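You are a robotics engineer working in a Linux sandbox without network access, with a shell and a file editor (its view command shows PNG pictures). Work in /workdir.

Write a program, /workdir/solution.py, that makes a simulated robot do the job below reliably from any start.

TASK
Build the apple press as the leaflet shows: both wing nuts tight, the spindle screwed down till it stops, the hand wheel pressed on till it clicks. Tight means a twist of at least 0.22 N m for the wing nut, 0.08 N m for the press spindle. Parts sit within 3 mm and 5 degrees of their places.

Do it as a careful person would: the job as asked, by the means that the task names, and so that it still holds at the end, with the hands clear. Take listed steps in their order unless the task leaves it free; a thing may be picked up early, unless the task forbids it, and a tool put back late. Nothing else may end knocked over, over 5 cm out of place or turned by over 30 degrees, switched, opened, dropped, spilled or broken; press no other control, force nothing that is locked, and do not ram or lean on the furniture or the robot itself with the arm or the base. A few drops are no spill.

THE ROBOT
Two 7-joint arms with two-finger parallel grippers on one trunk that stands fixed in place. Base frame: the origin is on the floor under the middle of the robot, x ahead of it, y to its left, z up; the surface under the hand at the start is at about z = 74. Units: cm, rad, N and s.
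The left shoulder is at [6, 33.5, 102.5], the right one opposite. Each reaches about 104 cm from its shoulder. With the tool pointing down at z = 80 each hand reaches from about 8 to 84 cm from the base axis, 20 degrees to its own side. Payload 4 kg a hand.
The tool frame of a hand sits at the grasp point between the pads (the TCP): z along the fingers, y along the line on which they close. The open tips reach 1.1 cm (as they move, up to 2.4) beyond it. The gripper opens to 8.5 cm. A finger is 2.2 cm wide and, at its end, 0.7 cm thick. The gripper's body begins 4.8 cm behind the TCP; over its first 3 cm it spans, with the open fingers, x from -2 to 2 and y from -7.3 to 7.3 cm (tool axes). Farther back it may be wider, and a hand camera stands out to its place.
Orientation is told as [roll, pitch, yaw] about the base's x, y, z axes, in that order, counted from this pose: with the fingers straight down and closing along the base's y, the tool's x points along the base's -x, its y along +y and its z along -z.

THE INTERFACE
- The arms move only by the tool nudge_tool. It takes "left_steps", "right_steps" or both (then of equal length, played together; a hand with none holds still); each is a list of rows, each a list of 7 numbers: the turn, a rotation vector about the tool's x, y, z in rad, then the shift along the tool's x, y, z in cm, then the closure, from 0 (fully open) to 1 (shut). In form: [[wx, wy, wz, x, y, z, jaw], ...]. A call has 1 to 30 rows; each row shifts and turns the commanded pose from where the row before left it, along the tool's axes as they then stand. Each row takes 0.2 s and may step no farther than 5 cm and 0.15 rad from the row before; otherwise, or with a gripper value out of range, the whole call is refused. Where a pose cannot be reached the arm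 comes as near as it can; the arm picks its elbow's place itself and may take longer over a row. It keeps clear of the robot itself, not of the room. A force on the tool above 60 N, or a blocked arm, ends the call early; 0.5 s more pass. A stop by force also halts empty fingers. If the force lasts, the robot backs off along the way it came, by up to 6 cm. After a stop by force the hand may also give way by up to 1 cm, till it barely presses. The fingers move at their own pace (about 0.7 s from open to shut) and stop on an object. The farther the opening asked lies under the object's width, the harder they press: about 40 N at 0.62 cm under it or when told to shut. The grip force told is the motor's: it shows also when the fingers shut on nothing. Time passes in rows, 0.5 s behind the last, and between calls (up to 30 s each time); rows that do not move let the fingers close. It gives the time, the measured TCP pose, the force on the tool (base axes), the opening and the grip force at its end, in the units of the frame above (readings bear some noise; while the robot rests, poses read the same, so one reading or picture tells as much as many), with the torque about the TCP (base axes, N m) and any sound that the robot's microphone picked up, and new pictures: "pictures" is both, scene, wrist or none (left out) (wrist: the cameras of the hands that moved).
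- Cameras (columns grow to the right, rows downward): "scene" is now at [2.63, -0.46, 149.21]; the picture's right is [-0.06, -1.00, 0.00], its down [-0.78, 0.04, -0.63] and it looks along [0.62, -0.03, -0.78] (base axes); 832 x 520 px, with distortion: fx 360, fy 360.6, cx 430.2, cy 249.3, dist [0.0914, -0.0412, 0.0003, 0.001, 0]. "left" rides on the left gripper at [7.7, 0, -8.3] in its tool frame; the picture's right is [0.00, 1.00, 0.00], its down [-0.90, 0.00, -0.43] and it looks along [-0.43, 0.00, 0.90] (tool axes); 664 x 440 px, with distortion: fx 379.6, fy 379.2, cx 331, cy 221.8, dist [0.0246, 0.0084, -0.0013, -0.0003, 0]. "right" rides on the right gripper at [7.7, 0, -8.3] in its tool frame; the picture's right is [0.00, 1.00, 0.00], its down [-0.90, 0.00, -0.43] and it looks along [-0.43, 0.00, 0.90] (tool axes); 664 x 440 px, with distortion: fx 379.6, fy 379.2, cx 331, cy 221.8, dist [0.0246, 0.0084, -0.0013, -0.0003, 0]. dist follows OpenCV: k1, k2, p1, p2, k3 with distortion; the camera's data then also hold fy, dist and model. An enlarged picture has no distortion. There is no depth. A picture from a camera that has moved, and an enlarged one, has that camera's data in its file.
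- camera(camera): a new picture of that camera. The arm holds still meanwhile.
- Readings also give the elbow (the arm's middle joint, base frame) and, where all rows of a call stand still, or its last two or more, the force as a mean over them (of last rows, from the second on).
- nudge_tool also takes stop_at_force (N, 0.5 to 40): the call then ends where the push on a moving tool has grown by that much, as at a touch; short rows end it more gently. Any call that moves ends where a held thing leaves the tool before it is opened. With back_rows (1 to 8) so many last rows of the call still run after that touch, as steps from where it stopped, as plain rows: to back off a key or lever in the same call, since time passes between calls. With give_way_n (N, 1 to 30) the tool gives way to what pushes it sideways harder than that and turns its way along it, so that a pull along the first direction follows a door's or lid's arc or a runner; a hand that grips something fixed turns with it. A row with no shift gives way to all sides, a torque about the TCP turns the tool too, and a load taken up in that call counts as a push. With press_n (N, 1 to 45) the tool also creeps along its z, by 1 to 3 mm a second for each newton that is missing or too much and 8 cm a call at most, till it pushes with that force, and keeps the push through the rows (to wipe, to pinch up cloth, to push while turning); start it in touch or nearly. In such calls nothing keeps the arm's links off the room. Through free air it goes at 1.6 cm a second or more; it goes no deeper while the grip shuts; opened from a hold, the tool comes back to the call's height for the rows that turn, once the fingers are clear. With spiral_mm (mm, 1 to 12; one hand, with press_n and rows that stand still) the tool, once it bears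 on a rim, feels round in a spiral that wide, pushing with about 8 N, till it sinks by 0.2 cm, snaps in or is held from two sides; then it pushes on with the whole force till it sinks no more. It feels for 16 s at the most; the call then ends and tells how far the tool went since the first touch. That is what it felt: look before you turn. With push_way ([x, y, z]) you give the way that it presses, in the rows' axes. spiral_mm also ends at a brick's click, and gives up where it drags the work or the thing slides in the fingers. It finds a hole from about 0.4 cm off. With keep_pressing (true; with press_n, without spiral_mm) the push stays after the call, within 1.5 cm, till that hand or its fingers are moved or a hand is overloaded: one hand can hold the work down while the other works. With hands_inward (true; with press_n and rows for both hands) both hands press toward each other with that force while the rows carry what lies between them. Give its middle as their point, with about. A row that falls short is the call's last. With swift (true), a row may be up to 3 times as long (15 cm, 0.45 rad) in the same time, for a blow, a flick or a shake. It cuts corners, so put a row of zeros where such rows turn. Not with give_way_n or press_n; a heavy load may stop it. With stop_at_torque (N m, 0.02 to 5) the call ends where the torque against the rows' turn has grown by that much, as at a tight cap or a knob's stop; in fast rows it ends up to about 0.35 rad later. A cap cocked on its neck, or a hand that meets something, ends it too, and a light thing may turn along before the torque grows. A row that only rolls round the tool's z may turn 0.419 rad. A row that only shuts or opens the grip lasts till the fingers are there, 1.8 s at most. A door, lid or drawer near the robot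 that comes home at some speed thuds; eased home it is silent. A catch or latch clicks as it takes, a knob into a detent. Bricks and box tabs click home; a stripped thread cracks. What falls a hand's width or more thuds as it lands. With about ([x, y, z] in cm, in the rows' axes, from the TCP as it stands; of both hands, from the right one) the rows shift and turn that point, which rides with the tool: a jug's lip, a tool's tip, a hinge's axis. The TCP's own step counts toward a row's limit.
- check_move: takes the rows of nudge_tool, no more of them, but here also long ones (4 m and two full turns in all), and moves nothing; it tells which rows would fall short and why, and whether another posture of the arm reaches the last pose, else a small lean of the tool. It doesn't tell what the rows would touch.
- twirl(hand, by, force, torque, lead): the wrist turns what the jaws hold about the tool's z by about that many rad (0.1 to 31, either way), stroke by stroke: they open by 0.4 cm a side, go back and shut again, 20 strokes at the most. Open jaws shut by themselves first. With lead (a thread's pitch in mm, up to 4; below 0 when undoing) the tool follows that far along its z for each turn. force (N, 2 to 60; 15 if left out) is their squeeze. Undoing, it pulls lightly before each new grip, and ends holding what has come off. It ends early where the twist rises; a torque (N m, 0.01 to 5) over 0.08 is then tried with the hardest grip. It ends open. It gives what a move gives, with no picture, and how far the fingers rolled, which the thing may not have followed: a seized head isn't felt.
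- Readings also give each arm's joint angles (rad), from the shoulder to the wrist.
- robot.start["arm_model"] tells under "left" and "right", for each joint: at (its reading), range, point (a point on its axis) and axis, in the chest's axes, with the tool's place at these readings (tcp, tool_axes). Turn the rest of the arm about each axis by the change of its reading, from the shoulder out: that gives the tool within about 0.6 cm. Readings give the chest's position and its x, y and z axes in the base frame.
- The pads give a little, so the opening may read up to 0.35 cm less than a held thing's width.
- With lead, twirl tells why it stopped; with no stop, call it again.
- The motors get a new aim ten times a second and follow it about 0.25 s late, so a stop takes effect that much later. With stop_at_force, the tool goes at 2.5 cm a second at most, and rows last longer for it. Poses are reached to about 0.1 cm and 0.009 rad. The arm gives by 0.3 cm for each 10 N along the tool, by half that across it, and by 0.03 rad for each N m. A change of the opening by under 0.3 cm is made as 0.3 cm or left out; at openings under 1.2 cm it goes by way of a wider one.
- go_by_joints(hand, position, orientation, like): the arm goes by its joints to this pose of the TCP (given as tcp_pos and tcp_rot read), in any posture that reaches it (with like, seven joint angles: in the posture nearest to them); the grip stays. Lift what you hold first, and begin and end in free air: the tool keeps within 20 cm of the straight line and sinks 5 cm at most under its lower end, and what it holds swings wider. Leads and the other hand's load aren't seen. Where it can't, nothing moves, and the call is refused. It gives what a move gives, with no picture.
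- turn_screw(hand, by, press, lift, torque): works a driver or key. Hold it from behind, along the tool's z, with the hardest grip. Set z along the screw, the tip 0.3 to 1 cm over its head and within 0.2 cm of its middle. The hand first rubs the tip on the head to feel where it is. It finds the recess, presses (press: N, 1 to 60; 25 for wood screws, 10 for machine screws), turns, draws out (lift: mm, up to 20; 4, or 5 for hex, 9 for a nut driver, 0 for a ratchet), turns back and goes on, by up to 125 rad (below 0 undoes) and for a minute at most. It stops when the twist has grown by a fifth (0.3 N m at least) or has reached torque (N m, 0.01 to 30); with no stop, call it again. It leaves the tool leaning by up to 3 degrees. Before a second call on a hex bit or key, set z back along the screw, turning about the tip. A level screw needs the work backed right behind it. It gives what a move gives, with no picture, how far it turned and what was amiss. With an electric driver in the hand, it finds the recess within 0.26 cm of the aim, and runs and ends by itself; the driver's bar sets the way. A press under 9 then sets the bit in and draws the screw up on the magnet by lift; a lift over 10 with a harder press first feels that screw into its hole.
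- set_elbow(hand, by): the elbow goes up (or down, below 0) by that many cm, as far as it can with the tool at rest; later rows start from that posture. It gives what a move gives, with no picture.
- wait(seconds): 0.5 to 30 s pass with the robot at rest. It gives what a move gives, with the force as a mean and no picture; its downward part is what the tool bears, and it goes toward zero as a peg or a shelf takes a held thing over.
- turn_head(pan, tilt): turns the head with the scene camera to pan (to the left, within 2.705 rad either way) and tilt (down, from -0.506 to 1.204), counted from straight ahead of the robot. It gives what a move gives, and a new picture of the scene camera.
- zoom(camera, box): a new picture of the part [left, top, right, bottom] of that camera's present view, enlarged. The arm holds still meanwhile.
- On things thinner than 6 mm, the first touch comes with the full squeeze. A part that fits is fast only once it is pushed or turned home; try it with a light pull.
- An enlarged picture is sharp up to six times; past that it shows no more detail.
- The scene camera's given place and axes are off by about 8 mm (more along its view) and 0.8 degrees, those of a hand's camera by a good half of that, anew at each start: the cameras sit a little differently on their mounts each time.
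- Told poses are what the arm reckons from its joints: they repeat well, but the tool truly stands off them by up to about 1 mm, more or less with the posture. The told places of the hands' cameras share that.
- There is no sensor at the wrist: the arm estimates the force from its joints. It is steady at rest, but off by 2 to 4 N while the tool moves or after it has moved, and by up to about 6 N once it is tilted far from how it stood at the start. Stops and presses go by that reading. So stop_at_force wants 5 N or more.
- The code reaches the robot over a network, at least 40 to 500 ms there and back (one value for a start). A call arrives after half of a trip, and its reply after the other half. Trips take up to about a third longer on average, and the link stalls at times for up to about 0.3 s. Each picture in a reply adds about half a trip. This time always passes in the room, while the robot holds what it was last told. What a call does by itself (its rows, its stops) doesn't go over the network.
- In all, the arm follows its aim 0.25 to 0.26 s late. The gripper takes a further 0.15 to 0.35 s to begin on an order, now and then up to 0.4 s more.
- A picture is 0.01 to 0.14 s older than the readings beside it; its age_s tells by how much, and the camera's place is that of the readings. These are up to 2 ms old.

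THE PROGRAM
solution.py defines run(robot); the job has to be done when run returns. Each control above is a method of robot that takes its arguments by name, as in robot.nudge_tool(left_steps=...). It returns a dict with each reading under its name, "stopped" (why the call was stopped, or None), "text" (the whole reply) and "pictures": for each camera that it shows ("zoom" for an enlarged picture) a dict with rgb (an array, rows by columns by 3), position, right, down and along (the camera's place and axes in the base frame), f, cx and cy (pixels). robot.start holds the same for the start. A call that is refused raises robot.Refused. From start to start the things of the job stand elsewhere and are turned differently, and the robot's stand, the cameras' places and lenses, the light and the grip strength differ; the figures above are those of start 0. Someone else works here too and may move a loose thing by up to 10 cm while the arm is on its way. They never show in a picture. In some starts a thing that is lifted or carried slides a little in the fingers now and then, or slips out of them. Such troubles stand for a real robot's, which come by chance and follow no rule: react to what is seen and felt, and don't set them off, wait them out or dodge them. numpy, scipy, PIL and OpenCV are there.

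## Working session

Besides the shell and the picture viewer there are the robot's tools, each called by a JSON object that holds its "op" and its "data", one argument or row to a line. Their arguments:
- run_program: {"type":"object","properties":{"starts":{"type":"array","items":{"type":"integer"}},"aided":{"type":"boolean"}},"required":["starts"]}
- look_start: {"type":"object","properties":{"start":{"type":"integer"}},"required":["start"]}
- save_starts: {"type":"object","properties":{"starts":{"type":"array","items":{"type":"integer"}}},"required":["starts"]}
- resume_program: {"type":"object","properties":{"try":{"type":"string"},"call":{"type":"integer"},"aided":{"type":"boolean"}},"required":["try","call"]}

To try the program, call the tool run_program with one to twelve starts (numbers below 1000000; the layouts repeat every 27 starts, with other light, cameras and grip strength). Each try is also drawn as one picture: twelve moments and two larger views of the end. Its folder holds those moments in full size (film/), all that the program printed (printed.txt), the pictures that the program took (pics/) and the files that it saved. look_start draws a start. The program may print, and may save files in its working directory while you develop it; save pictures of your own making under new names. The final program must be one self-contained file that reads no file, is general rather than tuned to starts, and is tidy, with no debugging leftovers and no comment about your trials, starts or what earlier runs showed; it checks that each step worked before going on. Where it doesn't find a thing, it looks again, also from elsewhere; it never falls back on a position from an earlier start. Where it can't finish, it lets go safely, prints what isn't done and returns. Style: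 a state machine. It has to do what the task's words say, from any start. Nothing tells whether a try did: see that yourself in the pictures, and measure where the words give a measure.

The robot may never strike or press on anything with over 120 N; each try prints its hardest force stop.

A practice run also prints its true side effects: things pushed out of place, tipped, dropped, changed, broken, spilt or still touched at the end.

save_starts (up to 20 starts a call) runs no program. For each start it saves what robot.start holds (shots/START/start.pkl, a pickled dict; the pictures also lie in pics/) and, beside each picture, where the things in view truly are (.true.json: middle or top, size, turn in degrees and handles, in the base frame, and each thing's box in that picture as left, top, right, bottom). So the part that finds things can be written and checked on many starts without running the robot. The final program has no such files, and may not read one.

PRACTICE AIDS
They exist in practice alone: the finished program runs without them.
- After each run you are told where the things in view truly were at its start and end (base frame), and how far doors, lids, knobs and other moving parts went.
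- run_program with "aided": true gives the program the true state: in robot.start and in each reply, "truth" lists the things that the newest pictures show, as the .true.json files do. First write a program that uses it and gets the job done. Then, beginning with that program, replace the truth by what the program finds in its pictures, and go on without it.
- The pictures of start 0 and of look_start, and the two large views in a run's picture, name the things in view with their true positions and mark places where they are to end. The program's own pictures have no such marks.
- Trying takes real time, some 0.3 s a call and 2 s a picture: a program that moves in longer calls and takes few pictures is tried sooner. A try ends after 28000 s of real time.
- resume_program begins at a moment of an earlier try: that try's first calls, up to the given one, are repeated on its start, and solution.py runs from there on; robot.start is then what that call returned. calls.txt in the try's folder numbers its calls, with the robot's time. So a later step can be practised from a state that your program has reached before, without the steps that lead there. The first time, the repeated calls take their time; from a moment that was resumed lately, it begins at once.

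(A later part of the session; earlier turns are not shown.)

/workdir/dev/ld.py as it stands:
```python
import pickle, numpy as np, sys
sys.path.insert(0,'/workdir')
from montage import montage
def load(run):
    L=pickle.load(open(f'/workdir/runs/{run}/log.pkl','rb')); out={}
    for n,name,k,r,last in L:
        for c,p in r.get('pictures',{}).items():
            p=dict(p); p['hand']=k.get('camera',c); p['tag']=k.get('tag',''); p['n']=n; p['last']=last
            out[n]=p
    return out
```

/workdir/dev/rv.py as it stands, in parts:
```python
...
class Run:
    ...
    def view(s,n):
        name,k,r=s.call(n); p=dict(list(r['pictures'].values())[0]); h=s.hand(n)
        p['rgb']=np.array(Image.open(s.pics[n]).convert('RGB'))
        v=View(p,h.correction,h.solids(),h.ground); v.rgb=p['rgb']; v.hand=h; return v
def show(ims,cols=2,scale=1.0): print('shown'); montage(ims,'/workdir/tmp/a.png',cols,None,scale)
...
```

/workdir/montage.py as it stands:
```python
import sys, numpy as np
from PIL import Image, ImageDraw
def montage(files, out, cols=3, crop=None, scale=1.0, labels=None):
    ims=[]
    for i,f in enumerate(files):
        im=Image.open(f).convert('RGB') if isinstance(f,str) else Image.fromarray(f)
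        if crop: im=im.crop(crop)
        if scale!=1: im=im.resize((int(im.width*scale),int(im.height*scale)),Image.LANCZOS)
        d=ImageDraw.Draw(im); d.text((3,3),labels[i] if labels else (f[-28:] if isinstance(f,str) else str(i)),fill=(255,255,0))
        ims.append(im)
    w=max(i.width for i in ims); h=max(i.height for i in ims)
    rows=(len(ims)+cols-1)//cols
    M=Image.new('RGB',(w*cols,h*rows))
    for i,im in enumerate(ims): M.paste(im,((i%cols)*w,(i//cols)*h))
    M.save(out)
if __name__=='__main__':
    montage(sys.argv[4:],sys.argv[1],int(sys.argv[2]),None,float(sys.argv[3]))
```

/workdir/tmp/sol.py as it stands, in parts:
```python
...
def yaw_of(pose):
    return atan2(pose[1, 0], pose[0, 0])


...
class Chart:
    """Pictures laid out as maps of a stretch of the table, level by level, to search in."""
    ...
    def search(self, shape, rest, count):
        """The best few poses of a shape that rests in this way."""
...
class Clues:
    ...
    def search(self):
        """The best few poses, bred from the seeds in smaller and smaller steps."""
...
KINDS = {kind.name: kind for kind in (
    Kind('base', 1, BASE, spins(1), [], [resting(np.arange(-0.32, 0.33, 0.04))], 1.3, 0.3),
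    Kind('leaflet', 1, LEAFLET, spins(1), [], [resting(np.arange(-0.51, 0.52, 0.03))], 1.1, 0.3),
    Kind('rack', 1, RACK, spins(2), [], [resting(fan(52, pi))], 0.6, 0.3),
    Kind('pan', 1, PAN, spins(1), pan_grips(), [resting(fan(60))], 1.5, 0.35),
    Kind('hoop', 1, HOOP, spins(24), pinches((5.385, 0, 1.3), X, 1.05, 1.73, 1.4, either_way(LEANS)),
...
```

```bash
cd /workdir && cat src/30_vision.py
```

```text
# --------------------------------------------------------------------------------- vision

SKY = np.array([0.0, 0.0, 900.0])


def sample(image, pixels):
    """The image's values at pixels, an array of rows and columns of (u, v)."""
    return cv2.remap(image, np.ascontiguousarray(pixels, np.float32), None, cv2.INTER_LINEAR,
                     borderMode=cv2.BORDER_REPLICATE)


def soften(image, sigma):
    return cv2.GaussianBlur(image, (0, 0), sigma)


def grain(image, known=None):
    """How edges run in an image: cos and sin of twice the normal's angle, near 0 off edges."""
    du, dv = (cv2.Sobel(image, cv2.CV_32F, *order, scale=1 / 8) for order in ((1, 0), (0, 1)))
    uu, vv, uv = (du * du).sum(2), (dv * dv).sum(2), (du * dv).sum(2)
    power = uu + vv
    noise = 5 * np.median(power if known is None else power[known]) + 1.0
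    return (np.dstack([uu - vv, 2 * uv]) / (power + noise)[..., None]).astype(np.float32)


def doubled(normals):
    u, v = normals[..., 0], normals[..., 1]
    return np.stack([u * u - v * v, 2 * u * v], -1)


def tints(image, ground):
    """Maps, from 0 to 1, of how much each pixel looks like each material, beside the table's colour."""
    red, green, blue = np.moveaxis(np.log((image + 6) / (ground + 6)), -1, 0)

    def ramp(value, low, high):
        return np.clip((value - low) / (high - low), 0, 1).astype(np.float32)

    return {'light': ramp(green, -2.0, 2.0),
            'red': ramp(red - green, 0.15, 0.45) * ramp(blue - green, 0.05, 0.3),
            'pale': ramp(blue - red, 0.15, 0.5),
            'cool': ramp(blue - green, 0.1, 0.24),
            'wood': ramp(green - red, 0.08, 0.22) * ramp(green, 0.2, 0.5) * ramp(blue - green, 0.45, 0.25),
            'brass': ramp(green - blue + 1.3 * (green - red), 0.15, 0.42)}


class View:
    """A picture, with the pose of its camera and the solids of the hand that are in its way."""

    def __init__(self, picture, correction, blinds=(), ground=None):
        axes = np.array([picture[key] for key in ('right', 'down', 'along')], float).T
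        self.pose = frame(Rotation.from_matrix(axes).as_matrix(), picture['position']) @ correction
        self.eye = self.pose[:3, 3]
        self.focal = np.array([picture['f'], picture.get('fy', picture['f'])], float)
        self.centre = np.array([picture['cx'], picture['cy']], float)
        self.lens = picture.get('dist', (0, 0, 0, 0, 0))
        self.image = soften(picture['rgb'].astype(np.float32), 0.8)
        self.size = np.array(self.image.shape[1::-1])
        self.blinds = list(blinds)
        self.ground = np.median(self.image[::4, ::4], (0, 1)) if ground is None else ground
        self.grain = grain(self.image)

    @cached_property
    def tints(self):
        return tints(self.image, self.ground)

    def project(self, points):
        local = (points - self.eye) @ self.pose[:3, :3]
        depth = np.maximum(local[..., 2], 1e-3)
        u, v = np.clip(local[..., 0] / depth, -3, 3), np.clip(local[..., 1] / depth, -3, 3)
        k1, k2, p1, p2, _ = self.lens
        r2 = np.minimum(u * u + v * v, 1.8)
        bulge = 1 + r2 * (k1 + k2 * r2)
        return self.centre + self.focal * np.stack([u * bulge + 2 * p1 * u * v + p2 * (r2 + 2 * u * u),
                                                    v * bulge + 2 * p2 * u * v + p1 * (r2 + 2 * v * v)], -1)

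    def scale(self, point):
        """Pixels to a cm at a point."""
        return self.focal[0] / max(np.linalg.norm(point - self.eye), 1.0)

    def shows(self, points, solids=()):
        pixels = self.project(points)
        mask = ((pixels > 4) & (pixels < self.size - 5)).all(1)
        mask[mask] = ~hidden([*self.blinds, *solids], points[mask], self.eye)
        return mask

    def cover(self, solids, values=itertools.repeat(1.0)):
        """A map of the pixels that the solids cover, each painted with its value, the higher ones last."""
        mask = np.zeros(self.image.shape[:2], np.float32)
        for solid, value in sorted(zip(solids, values), key=lambda pair: pair[0].pose[2, 3]):
            corners = np.rint(self.project(solid.surface(1.0))).astype(np.int32)
            cv2.fillConvexPoly(mask, cv2.convexHull(corners), float(value))
        return mask

    def outline(self, shape, pose, others):
        """The points of a shape's edges that are in sight, and the edges' normals in the picture."""
        edges = moved(shape.outline(apply(inverse(pose), self.eye)), pose)
        length_seen = np.linalg.norm(np.cross(edges[:, 3:], unit(edges[:, :3] - self.eye)), axis=1)
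        edges = edges[np.diff(np.floor(np.cumsum(length_seen ** 1.5)), prepend=0) > 0]
        edges = edges[self.shows(edges[:, :3], [*shape.placed(pose), *others])]
        along = unit(self.project(edges[:, :3] + 0.01 * edges[:, 3:]) - self.project(edges[:, :3]))
        return edges[:, :3], np.c_[-along[:, 1], along[:, 0]]

    def marks(self, shape, pose, others):
        """Yields a weighted map for each of a shape's colours, and the spots of that colour that are in sight."""
        for tint, weight, spots in shape.marks:
            spots = apply(pose, spots)
            spots = spots[self.shows(spots, others)]
            if len(spots):
                yield weight * self.tints[tint], spots

    def nearest_edges(self, pixels, normals, span):
        """How far along their normals the pixels lie from edges, and how clear these are."""
        steps = np.arange(-ceil(span) - 1, ceil(span) + 1.1, 0.5)
        across = pixels[:, None] + steps[:, None] * normals[:, None]
        along = np.c_[normals[:, 1], -normals[:, 0]][:, None]
        profile = sum(sample(self.image, across + k * along) for k in (-2, -1, 0, 1, 2)) / 5
        slope = np.linalg.norm(profile[:, 2:] - profile[:, :-2], axis=2)
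        before, here, after, steps = slope[:, :-2], slope[:, 1:-1], slope[:, 2:], steps[2:-2]
        lined_up = (sample(self.grain, across[:, 2:-2]) * doubled(normals)[:, None]).sum(2)
        clear = ((here >= after) & (here > before)) * np.clip(2 * lined_up - 0.4, 0, 1)
        best = np.arange(len(pixels)), (clear * here ** 0.3 * np.exp(-(steps / span) ** 2)).argmax(1)
        bend = np.minimum(before[best] - 2 * here[best] + after[best], -1e-6)
        return steps[best[1]] + np.clip(0.25 * (before[best] - after[best]) / bend, -0.5, 0.5), clear[best]


def motions(points, pose, freedoms):
    """How the points move with each freedom, a twist about the pose's origin."""
    return freedoms[:, None, :3] + np.cross(freedoms[:, None, 3:], points - pose[:3, 3])


def scan(sightings, pose, freedoms, counts, blur, others=(), reach=1.0, tinted=False):
    """Yields amounts of the freedoms, best match first, from a grid with counts steps to either side."""
    cells = np.array(list(itertools.product(*[np.arange(-count, count + 1) for count in counts])))
    grid = reach * cells / np.maximum(counts, 1)
    scores = -0.01 * (grid ** 2).sum(1)

    def spread(view, points):
        return view.project(points + np.tensordot(grid, motions(points, pose, freedoms), 1))

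    for view, shape in sightings:
        points, normals = view.outline(shape, pose, others)
        if len(points) < 5:
            continue
        every = ceil(len(points) / 250)
        sigma = max(0.6, blur * view.scale(points.mean(0)))
        field = soften(view.grain, sigma) * sqrt(1 + sigma * sigma / 2)
        scores += (sample(field, spread(view, points[::every])) * doubled(normals[::every])).sum(2).mean(1)
        for values, spots in view.marks(shape, pose, others) if tinted else ():
            scores += sample(values, spread(view, spots)).mean(1)
    while scores.max() > -np.inf:
        best = scores.argmax()
        yield grid[best]
        scores[np.abs(cells - cells[best]).max(1) <= 1] = -np.inf


Match = namedtuple('Match', 'pose support count oddness colour', defaults=[0.0])


def fit(sightings, pose, freedoms, spans, others=(), start=0.0):
    """Draws a pose onto the edges found within spans of it; a freedom's length is its spread."""
    amounts, agree = np.zeros(len(freedoms)) + start, np.zeros(0)
    for span in spans:
        guess = displace(pose, amounts @ freedoms)
        slopes, misses, weights = [], [], []
        for view, shape in sightings:
            points, normals = view.outline(shape, guess, others)
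            if len(points) < 5:
                continue
            pixels, scale = view.project(points), view.scale(points.mean(0))
            offsets, clear = view.nearest_edges(pixels, normals, max(1.5, span * scale))
            spread = max(0.5, 0.35 * span * scale)
            nudged = view.project(points + 0.01 * motions(points, guess, freedoms))
            slopes.append(((nudged - pixels) * normals).sum(2).T / (0.01 * spread))
            misses.append(offsets / spread)
            weights.append(clear)
        if not slopes:
            return Match(pose, 0.0, 0, 0.0)
        slopes, misses, weights = np.vstack(slopes), np.concatenate(misses), np.concatenate(weights)
        step = np.zeros(len(freedoms))
        for _ in range(6):
            trust = 0.3 * weights / (1 + (misses - slopes @ step) ** 2)
            step = np.linalg.solve(slopes.T * trust @ slopes + np.eye(len(step)),
                                   slopes.T * trust @ misses - amounts)
        amounts += step
        agree = weights * (np.abs(misses - slopes @ step) < 2)
    return Match(displace(pose, amounts @ freedoms), float(agree.mean()), len(agree), float(amounts @ amounts))


def coloured(match, sightings, others):
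    """The match, with how well the colours round it suit the shape."""
    colour = sum(sample(values, view.project(spots)[None]).mean()
                 for view, shape in sightings for values, spots in view.marks(shape, match.pose, others))
    return match._replace(colour=float(colour) / len(sightings))


def locate(sightings, pose, freedoms, others=(), tinted=False):
    """The best match within some three spreads of a pose. Colours help to tell a thing from its shadow."""
    travel = 3 * np.linalg.norm(motions(apply(pose, sightings[0][1].skin), pose, freedoms), axis=2).max(1)
    step = 0.1
    while np.prod(2 * np.floor(travel / step) + 1) > 6000:
        step *= 1.15
    starts = scan(sightings, pose, freedoms, np.floor(travel / step), 0.5 * step, others, 3.0, tinted)
    matches = [fit(sightings, pose, freedoms, (1.2 * step, 0.12, 0.08, 0.05, 0.04), others, start)
               for start in itertools.islice(starts, 5)]
    return max((coloured(match, sightings, others) if tinted else match for match in matches),
               key=lambda match: match.support + 0.3 * match.colour - 0.005 * match.oddness)


class Chart:
    """Pictures laid out as maps of a stretch of the table, level by level, to search in."""

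    def __init__(self, views, low, high, cell):
        self.views, self.low, self.cell = views, np.array(low, float), cell
        xs, ys = (np.arange(low[k], high[k] + cell, cell) for k in (0, 1))
        self.grid = np.stack(np.meshgrid(xs, ys), -1)
        self.levels = {}

    def level(self, z):
        if z not in self.levels:
            points = np.dstack([self.grid, np.full(self.grid.shape[:2], z)])
            maps, total = {}, np.full(self.grid.shape[:2], 0.05, np.float32)
            for view in self.views:
                coarse = points[::4, ::4]
                shown = view.shows(coarse.reshape(-1, 3)).reshape(coarse.shape[:2]).astype(np.uint8)
                shown = cv2.resize(cv2.erode(shown, None), total.shape[::-1]) > 0
                if shown.sum() < 100:
                    continue
                sigma = max(0.3, 0.35 * self.cell * view.scale(points[shown].mean(0)))
                image = sample(soften(view.image, sigma), view.project(points))
                weight = (shown * unit(view.eye - points)[..., 2] ** 4).astype(np.float32)
                cosine, sine = cv2.split(soften(grain(image, shown), 0.7))
                for name, values in {'cos': cosine, 'sin': sine, **tints(image, view.ground)}.items():
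                    maps[name] = maps.get(name, 0) + weight * values
                total += weight
            self.levels[z] = {name: values / total for name, values in maps.items()}
        return self.levels[z]

    @staticmethod
    def terms(shape, pose):
        """The maps, cells and weights whose sum tells how well the shape fits at a place."""
        edges = moved(shape.outline(apply(inverse(pose), SKY)), pose)
        edges = edges[(np.abs(edges[:, 5]) < 0.9) & ~hidden(shape.placed(pose), edges[:, :3], SKY)]
        edges = edges[::ceil(len(edges) / 160)]
        weights = -doubled(unit(edges[:, 3:5])) / len(edges)
        terms = [('cos', edges[:, :3], weights[:, 0]), ('sin', edges[:, :3], weights[:, 1])]
        return terms + [(tint, apply(pose, spots), np.full(len(spots), weight / len(spots)))
                        for tint, weight, spots in shape.marks]

    def search(self, shape, rest, count):
        """The best few poses of a shape that rests in this way."""
        rows, columns = self.grid.shape[:2]
        best, best_yaw = np.full((rows, columns), -9.0, np.float32), np.zeros((rows, columns))
        for yaw in rest.yaws:
            score = np.zeros((rows, columns), np.float32)
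            for name, points, weights in self.terms(shape, turn(Z * yaw) @ rest.pose):
                cells = np.rint(points[:, :2] / self.cell).astype(int)
                for (u, v), z, weight in zip(cells.tolist(), points[:, 2].tolist(), weights.tolist()):
                    values = self.level(round(z * 2) / 2).get(name)
                    if values is not None and abs(u) < columns and abs(v) < rows:
                        score[max(-v, 0):rows - max(v, 0), max(-u, 0):columns - max(u, 0)] += \
                            weight * values[max(v, 0):rows + min(v, 0), max(u, 0):columns + min(u, 0)]
            best_yaw[score > best] = yaw
            best = np.maximum(best, score)
        found = []
        for _ in range(count):
            v, u = np.unravel_index(best.argmax(), best.shape)
            found.append((float(best[v, u]), flat(*self.grid[v, u], 0, best_yaw[v, u]) @ rest.pose))
            cv2.circle(best, (int(u), int(v)), round(1.5 / self.cell), -9.0, -1)
        return found


class Clues:
    """The colour and the edges in a chart's pictures that the known things do not account for."""
    LOOKS = unit(np.random.default_rng(1).normal(size=(300, 3)))
    ROOM = (150, 300, 60)

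    def __init__(self, chart, shape, things, near):
        self.chart, self.shape, self.near, self.random = chart, shape, near, np.random.default_rng(0)
        self.spots, self.middle = self.random.choice(shape.skin, 48), shape.middle
        self.outlines = np.array([self.outline(40 * look) for look in self.LOOKS])
        solids = [solid for thing in things for solid in thing.solids()]
        alike = [thing.shape.tint == shape.tint or not thing.kind.grips for thing in things for _ in thing.solids()]
        self.maps, self.taken = [], self.voxels(solids)
        for view in chart.views:
            alien = view.tints['cool'] if shape.tint in ('wood', 'brass') else 1 - view.tints['cool']
            tint = view.tints[shape.tint] * np.minimum(2 - 2 * alien, 1)
            strange = view.grain * cv2.dilate(1 - alien, None, iterations=2)[..., None]
            for thing in things:
                for pixel in view.project(view.outline(thing.shape, thing.pose, solids)[0]):
                    cv2.circle(strange, np.rint(pixel).astype(int).tolist(), 3, (0, 0), -1)
            colour = tint * (1 - cv2.dilate(view.cover(solids, alike), None, iterations=4))
            colour -= (1 - tint) * (0.4 + 0.6 * alien) * (1 - 0.7 * view.cover(solids))
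            self.maps.append(np.dstack([colour, strange]) * (1 - view.cover(view.blinds))[..., None])

    def cells(self, points):
        return np.clip(np.rint(2 * (points - (*self.chart.low, TABLE))).astype(int), 0, np.array(self.ROOM) - 1)

    def voxels(self, solids):
        """Which cells of half a cm lie well inside the solids."""
        taken = np.zeros(self.ROOM, bool)
        for solid in solids:
            reach = np.abs(solid.pose[:3, :3]) @ solid.half
            low, high = (self.cells(solid.pose[:3, 3] + side * reach) for side in (-1, 1))
            cells = np.mgrid[tuple(map(slice, low, high + 1))].reshape(3, -1)
            taken[tuple(cells)] |= solid.distances(cells.T / 2 + (*self.chart.low, TABLE)) < -0.2
        return taken

    def outline(self, eye):
        edges = self.shape.outline(eye)
        weights = np.linalg.norm(np.cross(edges[:, 3:], unit(eye)), axis=1) ** 2
        weights *= 1.001 - hidden(self.shape.solids, edges[:, :3], eye)
        return edges[np.searchsorted(np.cumsum(weights), (np.arange(48) + 0.5) * weights.sum() / 48)]

    def fields(self, blur):
        fields = []
        for view, values in zip(self.chart.views, self.maps):
            sigma = max(0.6, blur * view.focal[0] / (view.eye[2] - TABLE))
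            values = soften(values, sigma) * np.float32([1, *[sqrt(1 + sigma * sigma / 2)] * 2])
            fields.append((view, np.pad(values[1:-1, 1:-1], ((1, 1), (1, 1), (0, 0)))))
        return fields

    def scores(self, poses, fields):
        """How much of the colour and of the edges each pose would account for, less what of it is buried."""
        rotations, positions = poses[:, :3, :3].transpose(0, 2, 1), poses[:, None, :3, 3]
        spots, total, sight = self.spots @ rotations + positions, 0.0, 1.0
        for view, field in fields:
            edges = self.outlines[(((view.eye - positions) @ poses[:, :3, :3])[:, 0] @ self.LOOKS.T).argmax(1)]
            points = edges[..., :3] @ rotations + positions
            pixels = view.project(points)
            along = unit(view.project(points + 0.1 * edges[..., 3:] @ rotations) - pixels)
            total += sample(field, view.project(spots))[..., 0].mean(1)
            total -= 2 * (sample(field, pixels)[..., 1:] * doubled(along)).sum(2).mean(1)
            sight += ((pixels > 0) & (pixels < view.size)).all(2).mean(1)
        buried = self.taken[tuple(np.moveaxis(self.cells(spots), -1, 0))].mean(1)
        nearness = np.exp(-((spots.mean(1) - self.near)[:, :2] ** 2).sum(1) / 12 ** 2)
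        return total / sight - 2 * np.maximum(buried - 0.1, 0) + 0.4 * nearness

    def above_table(self, rotations, middles):
        poses = np.tile(np.eye(4), (len(middles), 1, 1))
        poses[:, :3, :3], poses[:, :3, 3] = rotations, middles - rotations @ self.middle
        poses[:, 2, 3] = np.maximum(poses[:, 2, 3], TABLE - (rotations[:, 2] @ self.shape.skin.T).min(1))
        return poses

    def seeds(self, count):
        """Poses turned at random, round a point and at the places which show the shape's colour."""
        grid = self.chart.grid[::2, ::2]
        places = np.vstack([np.dstack([grid, np.full(grid.shape[:2], TABLE + z)]) for z in np.arange(0.7, 14, 1.3)])
        heat = sum(np.maximum(sample(field, view.project(places))[..., 0], -0.3) for view, field in self.fields(0.15))
        hot = places.reshape(-1, 3)[np.argsort(-heat.ravel())[:1500]]
        points = np.r_[self.random.choice(hot, count), self.near + self.random.normal(size=(count, 3)) * 3.5]
        rotations = Rotation.random(2 * count, random_state=self.random).as_matrix()
        offsets = self.middle - self.random.choice(self.shape.skin, 2 * count)
        return self.above_table(rotations, points + (rotations @ offsets[..., None])[..., 0])

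    def search(self):
        """The best few poses, bred from the seeds in smaller and smaller steps."""
        size, poses = np.ptp(self.shape.skin, axis=0).max(), self.seeds(10000)
        scores = self.scores(poses, self.fields(0.3))
        for count, step in ((300, 1.0), (150, 0.6), (70, 0.35), (30, 0.2), (12, 0.12)):
            poses, fields = poses[np.argsort(-scores)], self.fields(0.3 * step)
            cells = np.c_[(poses[:, :3, :3] @ self.middle + poses[:, :3, 3]) / 2, 2 * poses[:, :3, 2]].round()
            poses = poses[np.sort(np.unique(cells, axis=0, return_index=True)[1])[:count]]
            for _ in range(5):
                brood = np.repeat(poses, 20, 0)
                steps = step * self.random.normal(size=(len(brood), 6)) * (self.random.random((len(brood), 6)) < 0.6)
                steps[::20] = 0
                brood = self.above_table(Rotation.from_rotvec(steps[:, 3:] * 3 / size).as_matrix() @ brood[:, :3, :3],
                                         brood[:, :3, :3] @ self.middle + brood[:, :3, 3] + steps[:, :3])
                rivals = self.scores(brood, fields).reshape(-1, 20)
                poses, scores = brood[20 * np.arange(len(poses)) + rivals.argmax(1)], rivals.max(1)
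        return poses
```

```bash
cd /workdir && cat src/75_bench.py; cat dev/rv.py; ls runs/032_start128 runs/032_start128/pics | head -60
```

```text
# ------------------------------------------------------------------------------ the bench

CRUISE = TABLE + 11.0
SURVEY_SPOTS = ((52, 48), (78, 48), (78, 13), (52, 13))
STAND_OFFS = ((9, 0), (6, 3), (3, 5), (14, 0), (6, 0), (3, 2), (3, 0))
LEVELS = (0.0, 2.2, DECK, DECK + GRATE)
SPANS = (0.4, 0.25, 0.15, 0.1)
Berth = namedtuple('Berth', 'pose carrier rise', defaults=[None, LIFT])


def spreads(shifts, turns, axes=np.eye(4)):
    """Freedoms along and about the given axes; those with no spread are left out."""
    directions = axes[:3, :3].T
    freedoms = np.r_[np.c_[directions, 0 * directions], np.c_[0 * directions, directions]] * np.c_[[*shifts, *turns]]
    return freedoms[np.r_[shifts, turns] > 0]


def pivoted(freedoms, pose, point):
    """The freedoms of a pose, with the turns made about a point in place of its origin."""
    return np.c_[freedoms[:, :3] + np.cross(freedoms[:, 3:], pose[:3, 3] - point), freedoms[:, 3:]]


class Bench:
    """What stands on the table, and the ways of the hands among it."""

    def __init__(self, robot):
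        self.hands = [Hand(robot, side) for side in ('left', 'right')]
        self.things, self.hull, self.pose = [], None, np.eye(4)

    def named(self, name):
        return [thing for thing in self.things if thing.name == name]

    def solids(self, but=None):
        return [solid for thing in self.things if not but or but not in (thing, thing.carrier)
                for solid in thing.solids()]

    def obstacles(self, but=None):
        return Obstacles(self.solids(but))

    # moving

    def clearance(self, hand, poses, ends, obstacles):
        """The least share that the poses have of the room they should have, which shrinks near the ends."""
        least, gap = 1.0, max(hand.gap, hand.opening)
        if hand.strain(poses).max() == np.inf:
            return -1.0
        for pose in poses:
            wanted = min(1.5, 0.1 + 0.2 * min(distance(pose, end) for end in ends))
            room = hand.room(pose, gap, obstacles, wanted)
            if hand.load:
                room = obstacles.room(apply(pose @ hand.in_hand, hand.load.shape.skin), 0.0, room)
            least = min(least, room / wanted)
            if least < 0:
                break
        return least

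    def exits(self, hand, pose, sidesteps, ends, obstacles):
        """Ways from a pose up to where the hand can travel: their clearances, lengths and corners."""
        found, firsts = [], [pose, backed(pose, 7), *[shift(step) @ pose for step in sidesteps]]
        for first, extra in itertools.product(firsts, (0, 5, 10, 16)):
            low = first[2, 3] - 3.0
            if hand.load:
                low = min(low, apply(first @ hand.in_hand, hand.load.shape.skin)[:, 2].min())
            rise = max(0.0, CRUISE - low) + extra
            corners = [pose] + [first] * (first is not pose) + [hand.raised(first, rise)] * bool(rise)
            poses = [step for a, b in zip(corners, corners[1:]) for step in line(a, b, 1.0)]
            clear = self.clearance(hand, poses, ends, obstacles) if poses else 1.0
            if clear > 0:
                found.append((clear, len(poses), corners))
        return found

    def route(self, hand, target):
        """Stretches of poses that lead clear of everything to the target, or None."""
        obstacles, ends = self.obstacles(hand.load), (hand.aim, target)
        if distance(*ends) < 12 and self.clearance(hand, line(*ends, 1.0), ends, obstacles) >= 0.7:
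            return [line(*ends, 2.0)]
        best, stretches = 0.0, None
        for sidesteps in ([], [length * heading(angle) + 0.3 * Z for length in (2, 5) for angle in fan(8)]):
            pairs = itertools.product(*[self.exits(hand, end, sidesteps, ends, obstacles) for end in ends])
            for (clear_up, _, up), (clear_down, _, down) in sorted(pairs, key=lambda pair: pair[0][1] + pair[1][1]):
                if min(clear_up, clear_down) <= best + 0.1 * bool(stretches):
                    continue
                across = hand.arc(up[-1], down[-1])
                halves = [blend(a, b, 0.5) for a, b in zip([up[-1], *across], across)]
                clear = min(clear_up, clear_down, self.clearance(hand, across + halves, ends, obstacles))
                if clear > best:
                    best, stretches = clear, [*[line(a, b, 2.0) for a, b in zip(up, up[1:])], across,
                                              *[line(a, b, 2.0) for a, b in zip(down[::-1], down[-2::-1])]]
            if best > 0.5:
                break
        return stretches

    def vantage(self, hand, tool):
        """A pose with room round it, from which the hand's camera sees what lies in the grasp at tool."""
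        obstacles, poses = self.obstacles(), [lifted(backed(tool, back), up) for back, up in STAND_OFFS]
        return max((pose for pose in poses if hand.strain(pose)[0] < np.inf),
                   key=lambda pose: hand.room(pose, hand.opening, obstacles, 0.8), default=backed(tool, BACK_OFF))

    def go(self, hand, target):
        stretches = self.route(hand, target)
        if stretches is None:
            raise Trouble(f'the {hand.side} hand has no free way')
        for poses in stretches:
            if not hand.follow(poses):
                raise Trouble(f'the {hand.side} hand was stopped on its way')

    def park(self, hand):
        """Takes a hand up and aside, where its arm can also get back into an easy posture."""
        try:
            if distance(hand.aim, hand.parking()) > 3:
                self.go(hand, hand.parking())
        except Trouble:
            hand.slide(hand.raised(hand.aim, max(TABLE + 38 - hand.aim[2, 3], 0)), 0.5, stop_at_force=15)
        if hand.pose[2, 3] < TABLE + 32:
            raise Trouble(f'the {hand.side} hand is stuck')
        if hand.drift() > 0.4 or distance(hand.aim, hand.parking()) > 3:
            hand.swing(hand.parking())

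    def send(self, hand, target):
        """Moves one hand, once the other is out of its way."""
        self.park(self.hands[hand is self.hands[0]])
        if hand.drift() > 1.0:
            self.park(hand)
        self.go(hand, target)

    # looking

    def overlook(self, hand, spots, target=None):
        """Pictures from as near above the spots as the hand can get, straight down or towards a target."""
        views = []
        hand.opening = FULL_GAP
        for spot in np.c_[spots, np.full(len(spots), TABLE)]:
            for back, up in itertools.product((0, 8, 16, 24), (42, 48)):
                eye = spot + up * Z - back * unit((spot - hand.shoulder) * (1, 1, 0))
                pose = hand.looking(eye, spot if target is None else target)
                if (hand.strain(pose)[0] < np.inf and hand.room(pose, FULL_GAP, self.obstacles()) >= 2
                        and self.route(hand, pose)):
                    self.send(hand, pose)
                    views.append(hand.view())
                    break
        return views

    def survey(self, stray):
        """Pictures of the whole table, from places that stray this far from the usual ones."""
        views = []
        for hand in self.hands:
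            own = self.overlook(hand, [(x + stray, hand.sign * (y + stray)) for x, y in SURVEY_SPOTS])
            if own and hand.ground is None:
                hand.ground = np.median([view.ground for view in own], 0)
            views += own
        if not views:
            raise Trouble('the table cannot be looked over')
        return views

    def vacant(self, pose, kind, but):
        return all(kind.shape.apart(pose, other.pose) > 1.2 for other in self.named(kind.name) if other is not but)

    def find(self, chart, kind, but=None):
        """The pose at which the chart best shows a thing of a kind on the table, clear of the known things."""
        sightings, obstacles = [(view, kind.shape) for view in chart.views], Obstacles(self.solids(but), 0.0)

        def possible(pose, slack):
            return obstacles.room(apply(pose, kind.shape.skin), 0.0) > -slack and self.vacant(pose, kind, but)

        found = [(score, pose) for score, pose in chart.search(kind.shape, kind.rests[0], 5)
                 if score > kind.score and possible(pose, 0.8)]
        best, least = None, 1.0
        for score, pose in found[:4]:
            match = fit(sightings, pose, spreads((0.3, 0.3, 0), (0, 0, 0.1)), SPANS, self.near(pose, but))
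            merit = match.support + 0.7 * score / kind.score
            if merit > least and possible(match.pose, 0.25):
                best, least = match.pose, merit
        return best

    def hunt(self, chart, thing, seats):
        """The berth of a part that may have fallen: in one of the seats, lying flat, or leaning on something."""
        kind, shape, rest, obstacles = thing.kind, thing.shape, thing.kind.rests[0], self.obstacles(thing)
        known = [other for other in self.things if other is not thing and not other.lost]
        clues = Clues(chart, shape, known, np.r_[thing.skin().mean(0)[:2], TABLE + 4])
        askew = clues.search()
        lying = [pose for level in LEVELS
                 for _, pose in chart.search(shape, Rest(lifted(rest.pose, level), rest.yaws), 3)]
        guesses = ([(seat, 0.015, 0.5) for seat in seats] + [(Berth(pose), 0.08, 0.0) for pose in askew]
                   + [(Berth(pose), 0.015, 0.2) for pose in lying + [levelled(kind, pose) for pose in askew]])
        sightings, fields = [(view, shape) for view in chart.views], clues.fields(0.05)
        best, least = None, 1.45
        for berth, tilt, favour in guesses:
            freedoms = spreads((0.2, 0.2, 0.05 + 3 * tilt), (tilt, tilt, 0.03 if berth.carrier else 0.1))
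            match = fit(sightings, berth.pose, freedoms, SPANS, self.near(berth.pose, thing))
            merit = (favour + match.support * min(1, match.count / 120) + clues.scores(match.pose[None], fields)[0]
                     - 0.3 * sum(shape.apart(match.pose, decoy) < 1.2 for decoy in thing.decoys))
            if (merit > least and match.support > 0.42 and self.vacant(match.pose, kind, thing)
                    and obstacles.room(apply(match.pose, shape.skin), 0.0) < 0.6):
                best, least = berth if berth.carrier else Berth(match.pose), merit
        return best

    def refind(self, chart, thing, seats):
        """Brings a lost thing up to date, if the chart shows it where it was or somewhere else."""
        turns = fan(4, pi) if thing.step and thing.name == 'nut' else (0.0,)
        match = self.best_match(chart.views, thing, spreads((0.3, 0.3, 0.05), (0, 0, 0.08)), turns)
        if match.support > 0.55 and match.count > 40 and (thing.step or not thing.kind.grips):
            pose = match.pose
        elif not thing.kind.grips:
            pose = self.find(chart, thing.kind, thing)
        else:
            berth = self.hunt(chart, thing, seats)
            pose = berth and berth.pose
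            if thing.step and (thing.shape.apart(pose, thing.pose) < 1.5 if berth else match.support > 0.25):
                pose = thing.pose
            elif berth:
                pose = thing.settle(*berth)
        if pose is not None:
            self.relocate(thing, pose @ inverse(thing.pose))
            thing.lost = False

    def near(self, pose, but):
        return [solid for other in self.things if other is not but and distance(other.pose, pose) < 30
                for solid in other.solids()]

    def match(self, views, thing, freedoms, pose=None, shape=None):
        """How well, and where, the views show a thing near the pose that it is thought to have."""
        pose = thing.pose if pose is None else pose
        in_the_open = bool(thing.kind.grips) and not thing.carrier and not thing.fallen
        sightings = [(view, shape or thing.shape) for view in views]
        return locate(sightings, pose, freedoms, self.near(pose, thing), in_the_open)

    def gauge(self, views, thing, spread, pose=None):
        """Matches a thing in the press by its top: at like heights, the errors of a camera cancel."""
        freedoms = spreads((spread, spread, 0.1), (0, 0, 0.005 * (len(thing.kind.twins) < 5)))
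        match = self.match(views, thing, freedoms, pose, TOPS.get(thing.name))
        if match.support < 0.25:
            raise Trouble(f'the {thing.name} is no longer in its place', thing)
        return match

    def best_match(self, views, thing, freedoms, turns):
        matches = [self.match(views, thing, freedoms, displace(thing.pose, np.r_[0, 0, 0, Z * by])) for by in turns]
        return max(matches, key=lambda match: match.support)

    def confirm(self, views, thing, freedoms, turns=(0.0,), margin=0.0):
        """The pose of a thing that the views have to show, turned by one of the turns."""
        match = self.best_match(views, thing, freedoms, turns)
        if match.support + 0.15 * match.colour < thing.kind.support + margin:
            raise Trouble(f'the {thing.name} is not seen where it should be', thing)
        thing.seen = True
        return match.pose

    def track(self, views, thing):
        """Shifts a thing, with what it stands in and with, to where the views show it. Tells whether they may."""
        for spread in (0.1, 0.25):
            match = self.match(views, thing, spreads((spread, spread, 0), (0, 0, 0)))
            if match.support > 0.5 and match.count > 200 * spread:
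                self.relocate(thing.carrier or thing, match.pose @ inverse(thing.pose))
                return True
        return match.support > 0.25 or match.count < 60

    def relocate(self, carrier, change):
        """Notes that a thing has moved, with all that stands in it."""
        for thing in self.things:
            if carrier in (thing, thing.carrier):
                thing.pose = change @ thing.pose

    def open_ground(self, thing, rest):
        """The goal of all poses, tilted like rest, where a part would lie well clear of the others."""
        obstacles, places = Obstacles(self.solids(thing), floor=0.0), []
        rest = shift(-apply(rest, thing.shape.middle) * (1, 1, 0)) @ rest
        spots = [(x, y) for x in np.arange(44.0, 93, 4) for y in np.arange(-52.0, 53, 4)
                 if cv2.pointPolygonTest(self.hull, (x, y), True) > 3]
        for spot in sorted(spots, key=lambda spot: hypot(spot[0] - 52, (abs(spot[1]) - 15) / 2)):
            poses = [flat(*spot, 0, yaw) @ rest for yaw in fan(12)]
            places += [pose for pose in poses if obstacles.room(apply(pose, thing.shape.skin), 0.0) >= 1.8]
            if len(places) > 240:
                break
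        return Goal(self, np.reshape(places, (-1, 4, 4)), 1.5, 0.8)
"""Views of a run: R=Run('011_start10'); R.view(n); R.job(n)"""
from sv import *
import sol,os,types
from PIL import Image
_h=open('/workdir/dev/hook.py').read(); _G=sol.__dict__; _ty=types
exec(_h[_h.index('def _thaw'):_h.index('_vinit=')])
Hand.clicked=False; Job.stalls=0; Thing.lost=False; Thing.decoys=[]; Thing.step=None
class Run:
    def __init__(s,name):
        s.d=glob.glob(f'/workdir/runs/{name}*')[0]; s.start,s.rec=pickle.load(open(s.d+'/rec.pkl','rb'))
        s.snaps=sorted(glob.glob(s.d+'/dbg/*.snap'),key=lambda f:(int(os.path.basename(f)[:4]),os.path.getmtime(f))); s.n0=int(open(s.d+'/log.txt').readline()[1:].split()[0]) if 'resume' in open(s.d+'/log.txt').readline() else 0
        fs=sorted(glob.glob(s.d+'/pics/*.png'),key=lambda f:int(os.path.basename(f).split('_')[0])); ns=[s.n0+1+i for i,c in enumerate(s.rec) if c[0] in('zoom','camera')]
        s.pics=dict(zip(ns[::-1],fs[::-1]))
    def job(s,n,name=''):
        f=(s.snaps[:1]+[f for f in s.snaps if int(os.path.basename(f)[:4])<=n and name in os.path.basename(f)])[-1]; top,memo,_,_=pickle.load(open(f,'rb')); return _thaw(top,memo,{},None)
    def call(s,n): return s.rec[n-1-s.n0]
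    def hand(s,n,side=None):
        name,k,r=s.call(n); side=side or k.get('camera') or k.get('hand') or ('left' if 'left_steps' in k else 'right')
        while side+'_tcp_rot' not in r: n-=1; r=s.call(n)[2] if n>s.n0 else s.start
        j=s.job(max(n,36)); h=j.bench.hands[side=='right']; h.load=None; h.read(r); return h
    def view(s,n):
        name,k,r=s.call(n); p=dict(list(r['pictures'].values())[0]); h=s.hand(n)
        p['rgb']=np.array(Image.open(s.pics[n]).convert('RGB'))
        v=View(p,h.correction,h.solids(),h.ground); v.rgb=p['rgb']; v.hand=h; return v
def show(ims,cols=2,scale=1.0): print('shown'); montage(ims,'/workdir/tmp/a.png',cols,None,scale)
def states(R,name,kind=None):
    for f in R.snaps:
        if '_'+name in f:
            n=int(os.path.basename(f)[:4]); j=R.job(n,name)
            if j.plan and (kind is None or j.plan.thing.name in kind): yield n,j
def centre(th,T): return apply(T,(th.shape.skin.min(0)+th.shape.skin.max(0))/2)
def truth(R,n,c):
    t=R.call(n)[2].get('truth'); return t and min(t,key=lambda q:np.linalg.norm(q['centre']-c))
runs/032_start128:
calls.txt
dbg
film
film.png
log.txt
pics
printed.txt
rec.pkl
solution.py

runs/032_start128/pics:
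000_left.json
000_left.png
000_right.json
000_right.png
000_scene.json
000_scene.png
006_zoom.json
006_zoom.png
008_zoom.json
008_zoom.png
011_left.json
011_left.png
015_zoom.json
015_zoom.png
017_zoom.json
017_zoom.png
020_right.json
020_right.png
024_left.json
024_left.png
026_left.json
026_left.png
029_left.json
029_left.png
031_left.json
031_left.png
037_right.json
037_right.png
039_right.json
039_right.png
042_right.json
042_right.png
044_right.json
044_right.png
048_left.json
048_left.png
050_left.json
050_left.png
053_left.json
053_left.png
056_left.json
056_left.png
060_right.json
060_right.png
062_right.json
062_right.png
065_right.json
065_right.png
```

View /workdir/runs/032_start128/film.png

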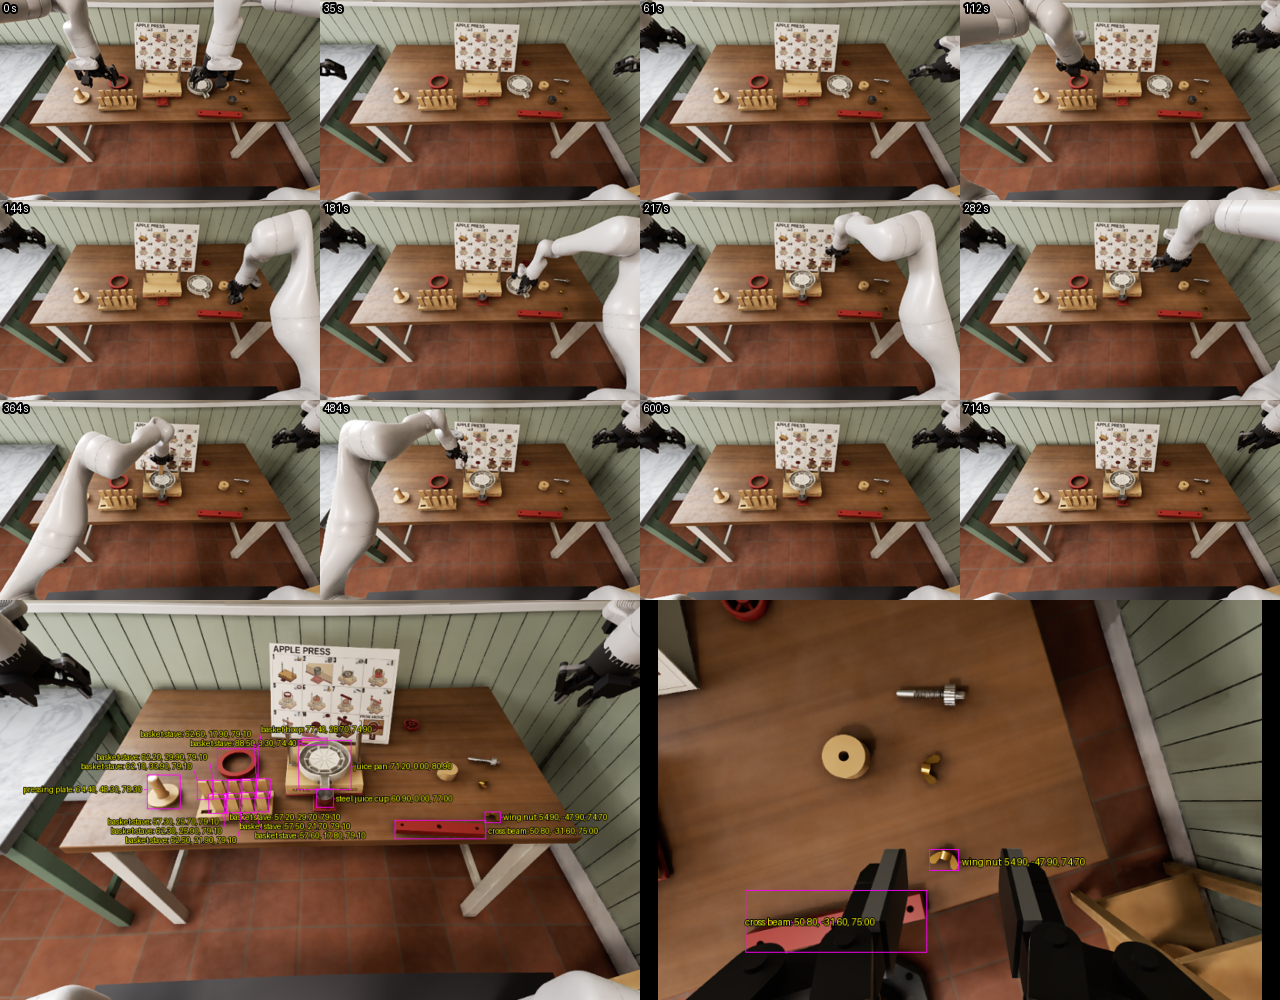

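```bash
cd /workdir && cat dev/sv.py | head -40; cat > tmp/t40.py <<'EOF'
import sys; sys.path[:0]=['/workdir/dev','/workdir/tmp']
from rv import *
R=Run('032_start128')
ns=[n for n in sorted(R.pics) if 16<n<=35]
print(ns)
vs=[R.view(n) for n in ns]
for v in vs: print(v.eye.round(1), v.ground.round(0), np.median(v.image[::4,::4],(0,1)).round(0))
show([v.rgb for v in vs],4,0.6)
ch=Chart(vs,(36,-72),(104,72),0.25)
for k in ('base','leaflet','rack'):
    kind=KINDS[k]
    print(k,kind.score,[(round(s,2),p[:2,3].round(1),round(np.degrees(yaw_of(p)))) for s,p in ch.search(kind.shape,kind.rests[0],5)])
EOF
python3 tmp/t40.py
```

```text
import sys,pickle,time,json,glob; sys.path[:0]=['/workdir/tmp','/workdir/dev','/workdir']
from sol import *
from montage import montage
np.set_printoptions(precision=3,suppress=True,linewidth=170)
LEVEL=np.eye(6)[[0,1,5]]
STARTS=(0,1,3,4,5,7,10,12,15,16,20,23,25)
def survey(s):
    S=pickle.load(open(glob.glob(f'/workdir/runs/0[01][09]_start{s}/survey.pkl')[0],'rb')); f,l=hand_solids(8.5); V=[]
    for h,p,T in S['views']:
        v=View(p,S['corr'][h],[x.moved(T) for x in f+l]); v.rgb=p['rgb']; V.append(v)
    return V
def overlay(v,items,rgb=None,r=0.7):
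    im=(v.rgb if rgb is None else rgb).copy()
    for shape,pose,others in items:
        for u in v.project(v.outline(shape,pose,others)[0]): cv2.circle(im,(int(u[0]*16),int(u[1]*16)),int(r*16),(0,255,255),-1,cv2.LINE_AA,4)
    return im
def mosaic(V,z=75,cell=0.2,low=(38,-75),high=(105,75)):
    g=np.stack(np.meshgrid(np.arange(high[1],low[1],-cell),np.arange(high[0],low[0],-cell))[::-1],-1); P=np.dstack([g,np.full(g.shape[:2],z)])
    out=np.zeros(P.shape,np.uint8); best=np.zeros(P.shape[:2])
    for v in V:
        w=v.shows(P.reshape(-1,3)).reshape(best.shape)*unit(v.eye-P)[...,2]; m=w>best; out[m]=sample(v.rgb,v.project(P))[m]; best=np.maximum(best,w)
    return out
from ld import load
_P=None
def close(n):
    global _P
    _P=_P or load('004_start0'); p=_P[n]; h=p['hand']
    c={'right':[-0.0018,-0.0045,-0.0044,-0.512,-0.12,0.05],'left':[-0.0155,-0.0015,-0.0013,-0.25,-0.12,0.0]}[h]
    T=frame(Rotation.from_euler('xyz',p['last'][h+'_tcp_rot']).as_matrix(),p['last'][h+'_tcp_pos'])@DOWN; f,l=hand_solids(8.5)
    v=View(p,shift(c[3:])@turn(c[:3]),[x.moved(T) for x in f+l]); v.rgb=p['rgb']; return v
from scipy.optimize import least_squares
def measure(cases,build,par,free,spans=(0.25,0.15,0.1,0.06,0.05),dof=LEVEL,quiet=False):
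    """cases: list of [views, pose]; build(par)->Shape (same point count!)"""
    par=dict(par); nf=len(free); K=len(dof); x=np.r_[[par[k] for k in free],np.zeros(K*len(cases))]
    def un(x): q=dict(par); q.update(zip(free,x[:nf])); return q
    def pose(x,i): return displace(cases[i][1],x[nf+K*i:nf+K*i+K]@dof)
    for sp in spans:
        sh=build(un(x)); obs=[]
        for i,(V,_) in enumerate(cases):
            T=pose(x,i)
[19, 21, 23, 25, 29, 31, 33, 35]
[ 51.9  48.  116. ] [135. 100.  71.] [144. 102.  74.]
[ 78.   48.  115.9] [135. 100.  71.] [137.  98.  68.]
[ 77.9  13.1 116. ] [135. 100.  71.] [133. 105.  81.]
[ 51.9  13.1 116. ] [135. 100.  71.] [121.  83.  58.]
[ 52.  -47.9 116. ] [105.  69.  45.] [101.  70.  44.]
[ 77.9 -48.  116. ] [105.  69.  45.] [88. 62. 38.]
[ 78. -13. 116.] [105.  69.  45.] [115.  85.  59.]
[ 52.1 -12.9 116. ] [105.  69.  45.] [108.  68.  46.]
shown
base 1.3 [(1.49, array([72.5,  0. ]), 0), (1.05, array([72.5,  1.8]), 0), (1.03, array([72.2, -1.5]), -2), (0.97, array([71. ,  0.2]), 2), (0.87, array([72.5, -3. ]), 0)]
leaflet 1.1 [(1.51, array([88.8, -1.8]), -5), (1.24, array([88.5, -3.2]), -5), (1.18, array([88.8,  0.5]), -5), (1.17, array([88.2, -5. ]), -5), (1.09, array([88.2, -6.8]), -5)]
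rack 0.6 [(0.84, array([76.5,  1.2]), 0), (0.82, array([76.5, -0.5]), 0), (0.75, array([60. , 25.8]), 0), (0.75, array([93.8,  9. ]), 177), (0.72, array([76.5, -2.2]), 0)]
```

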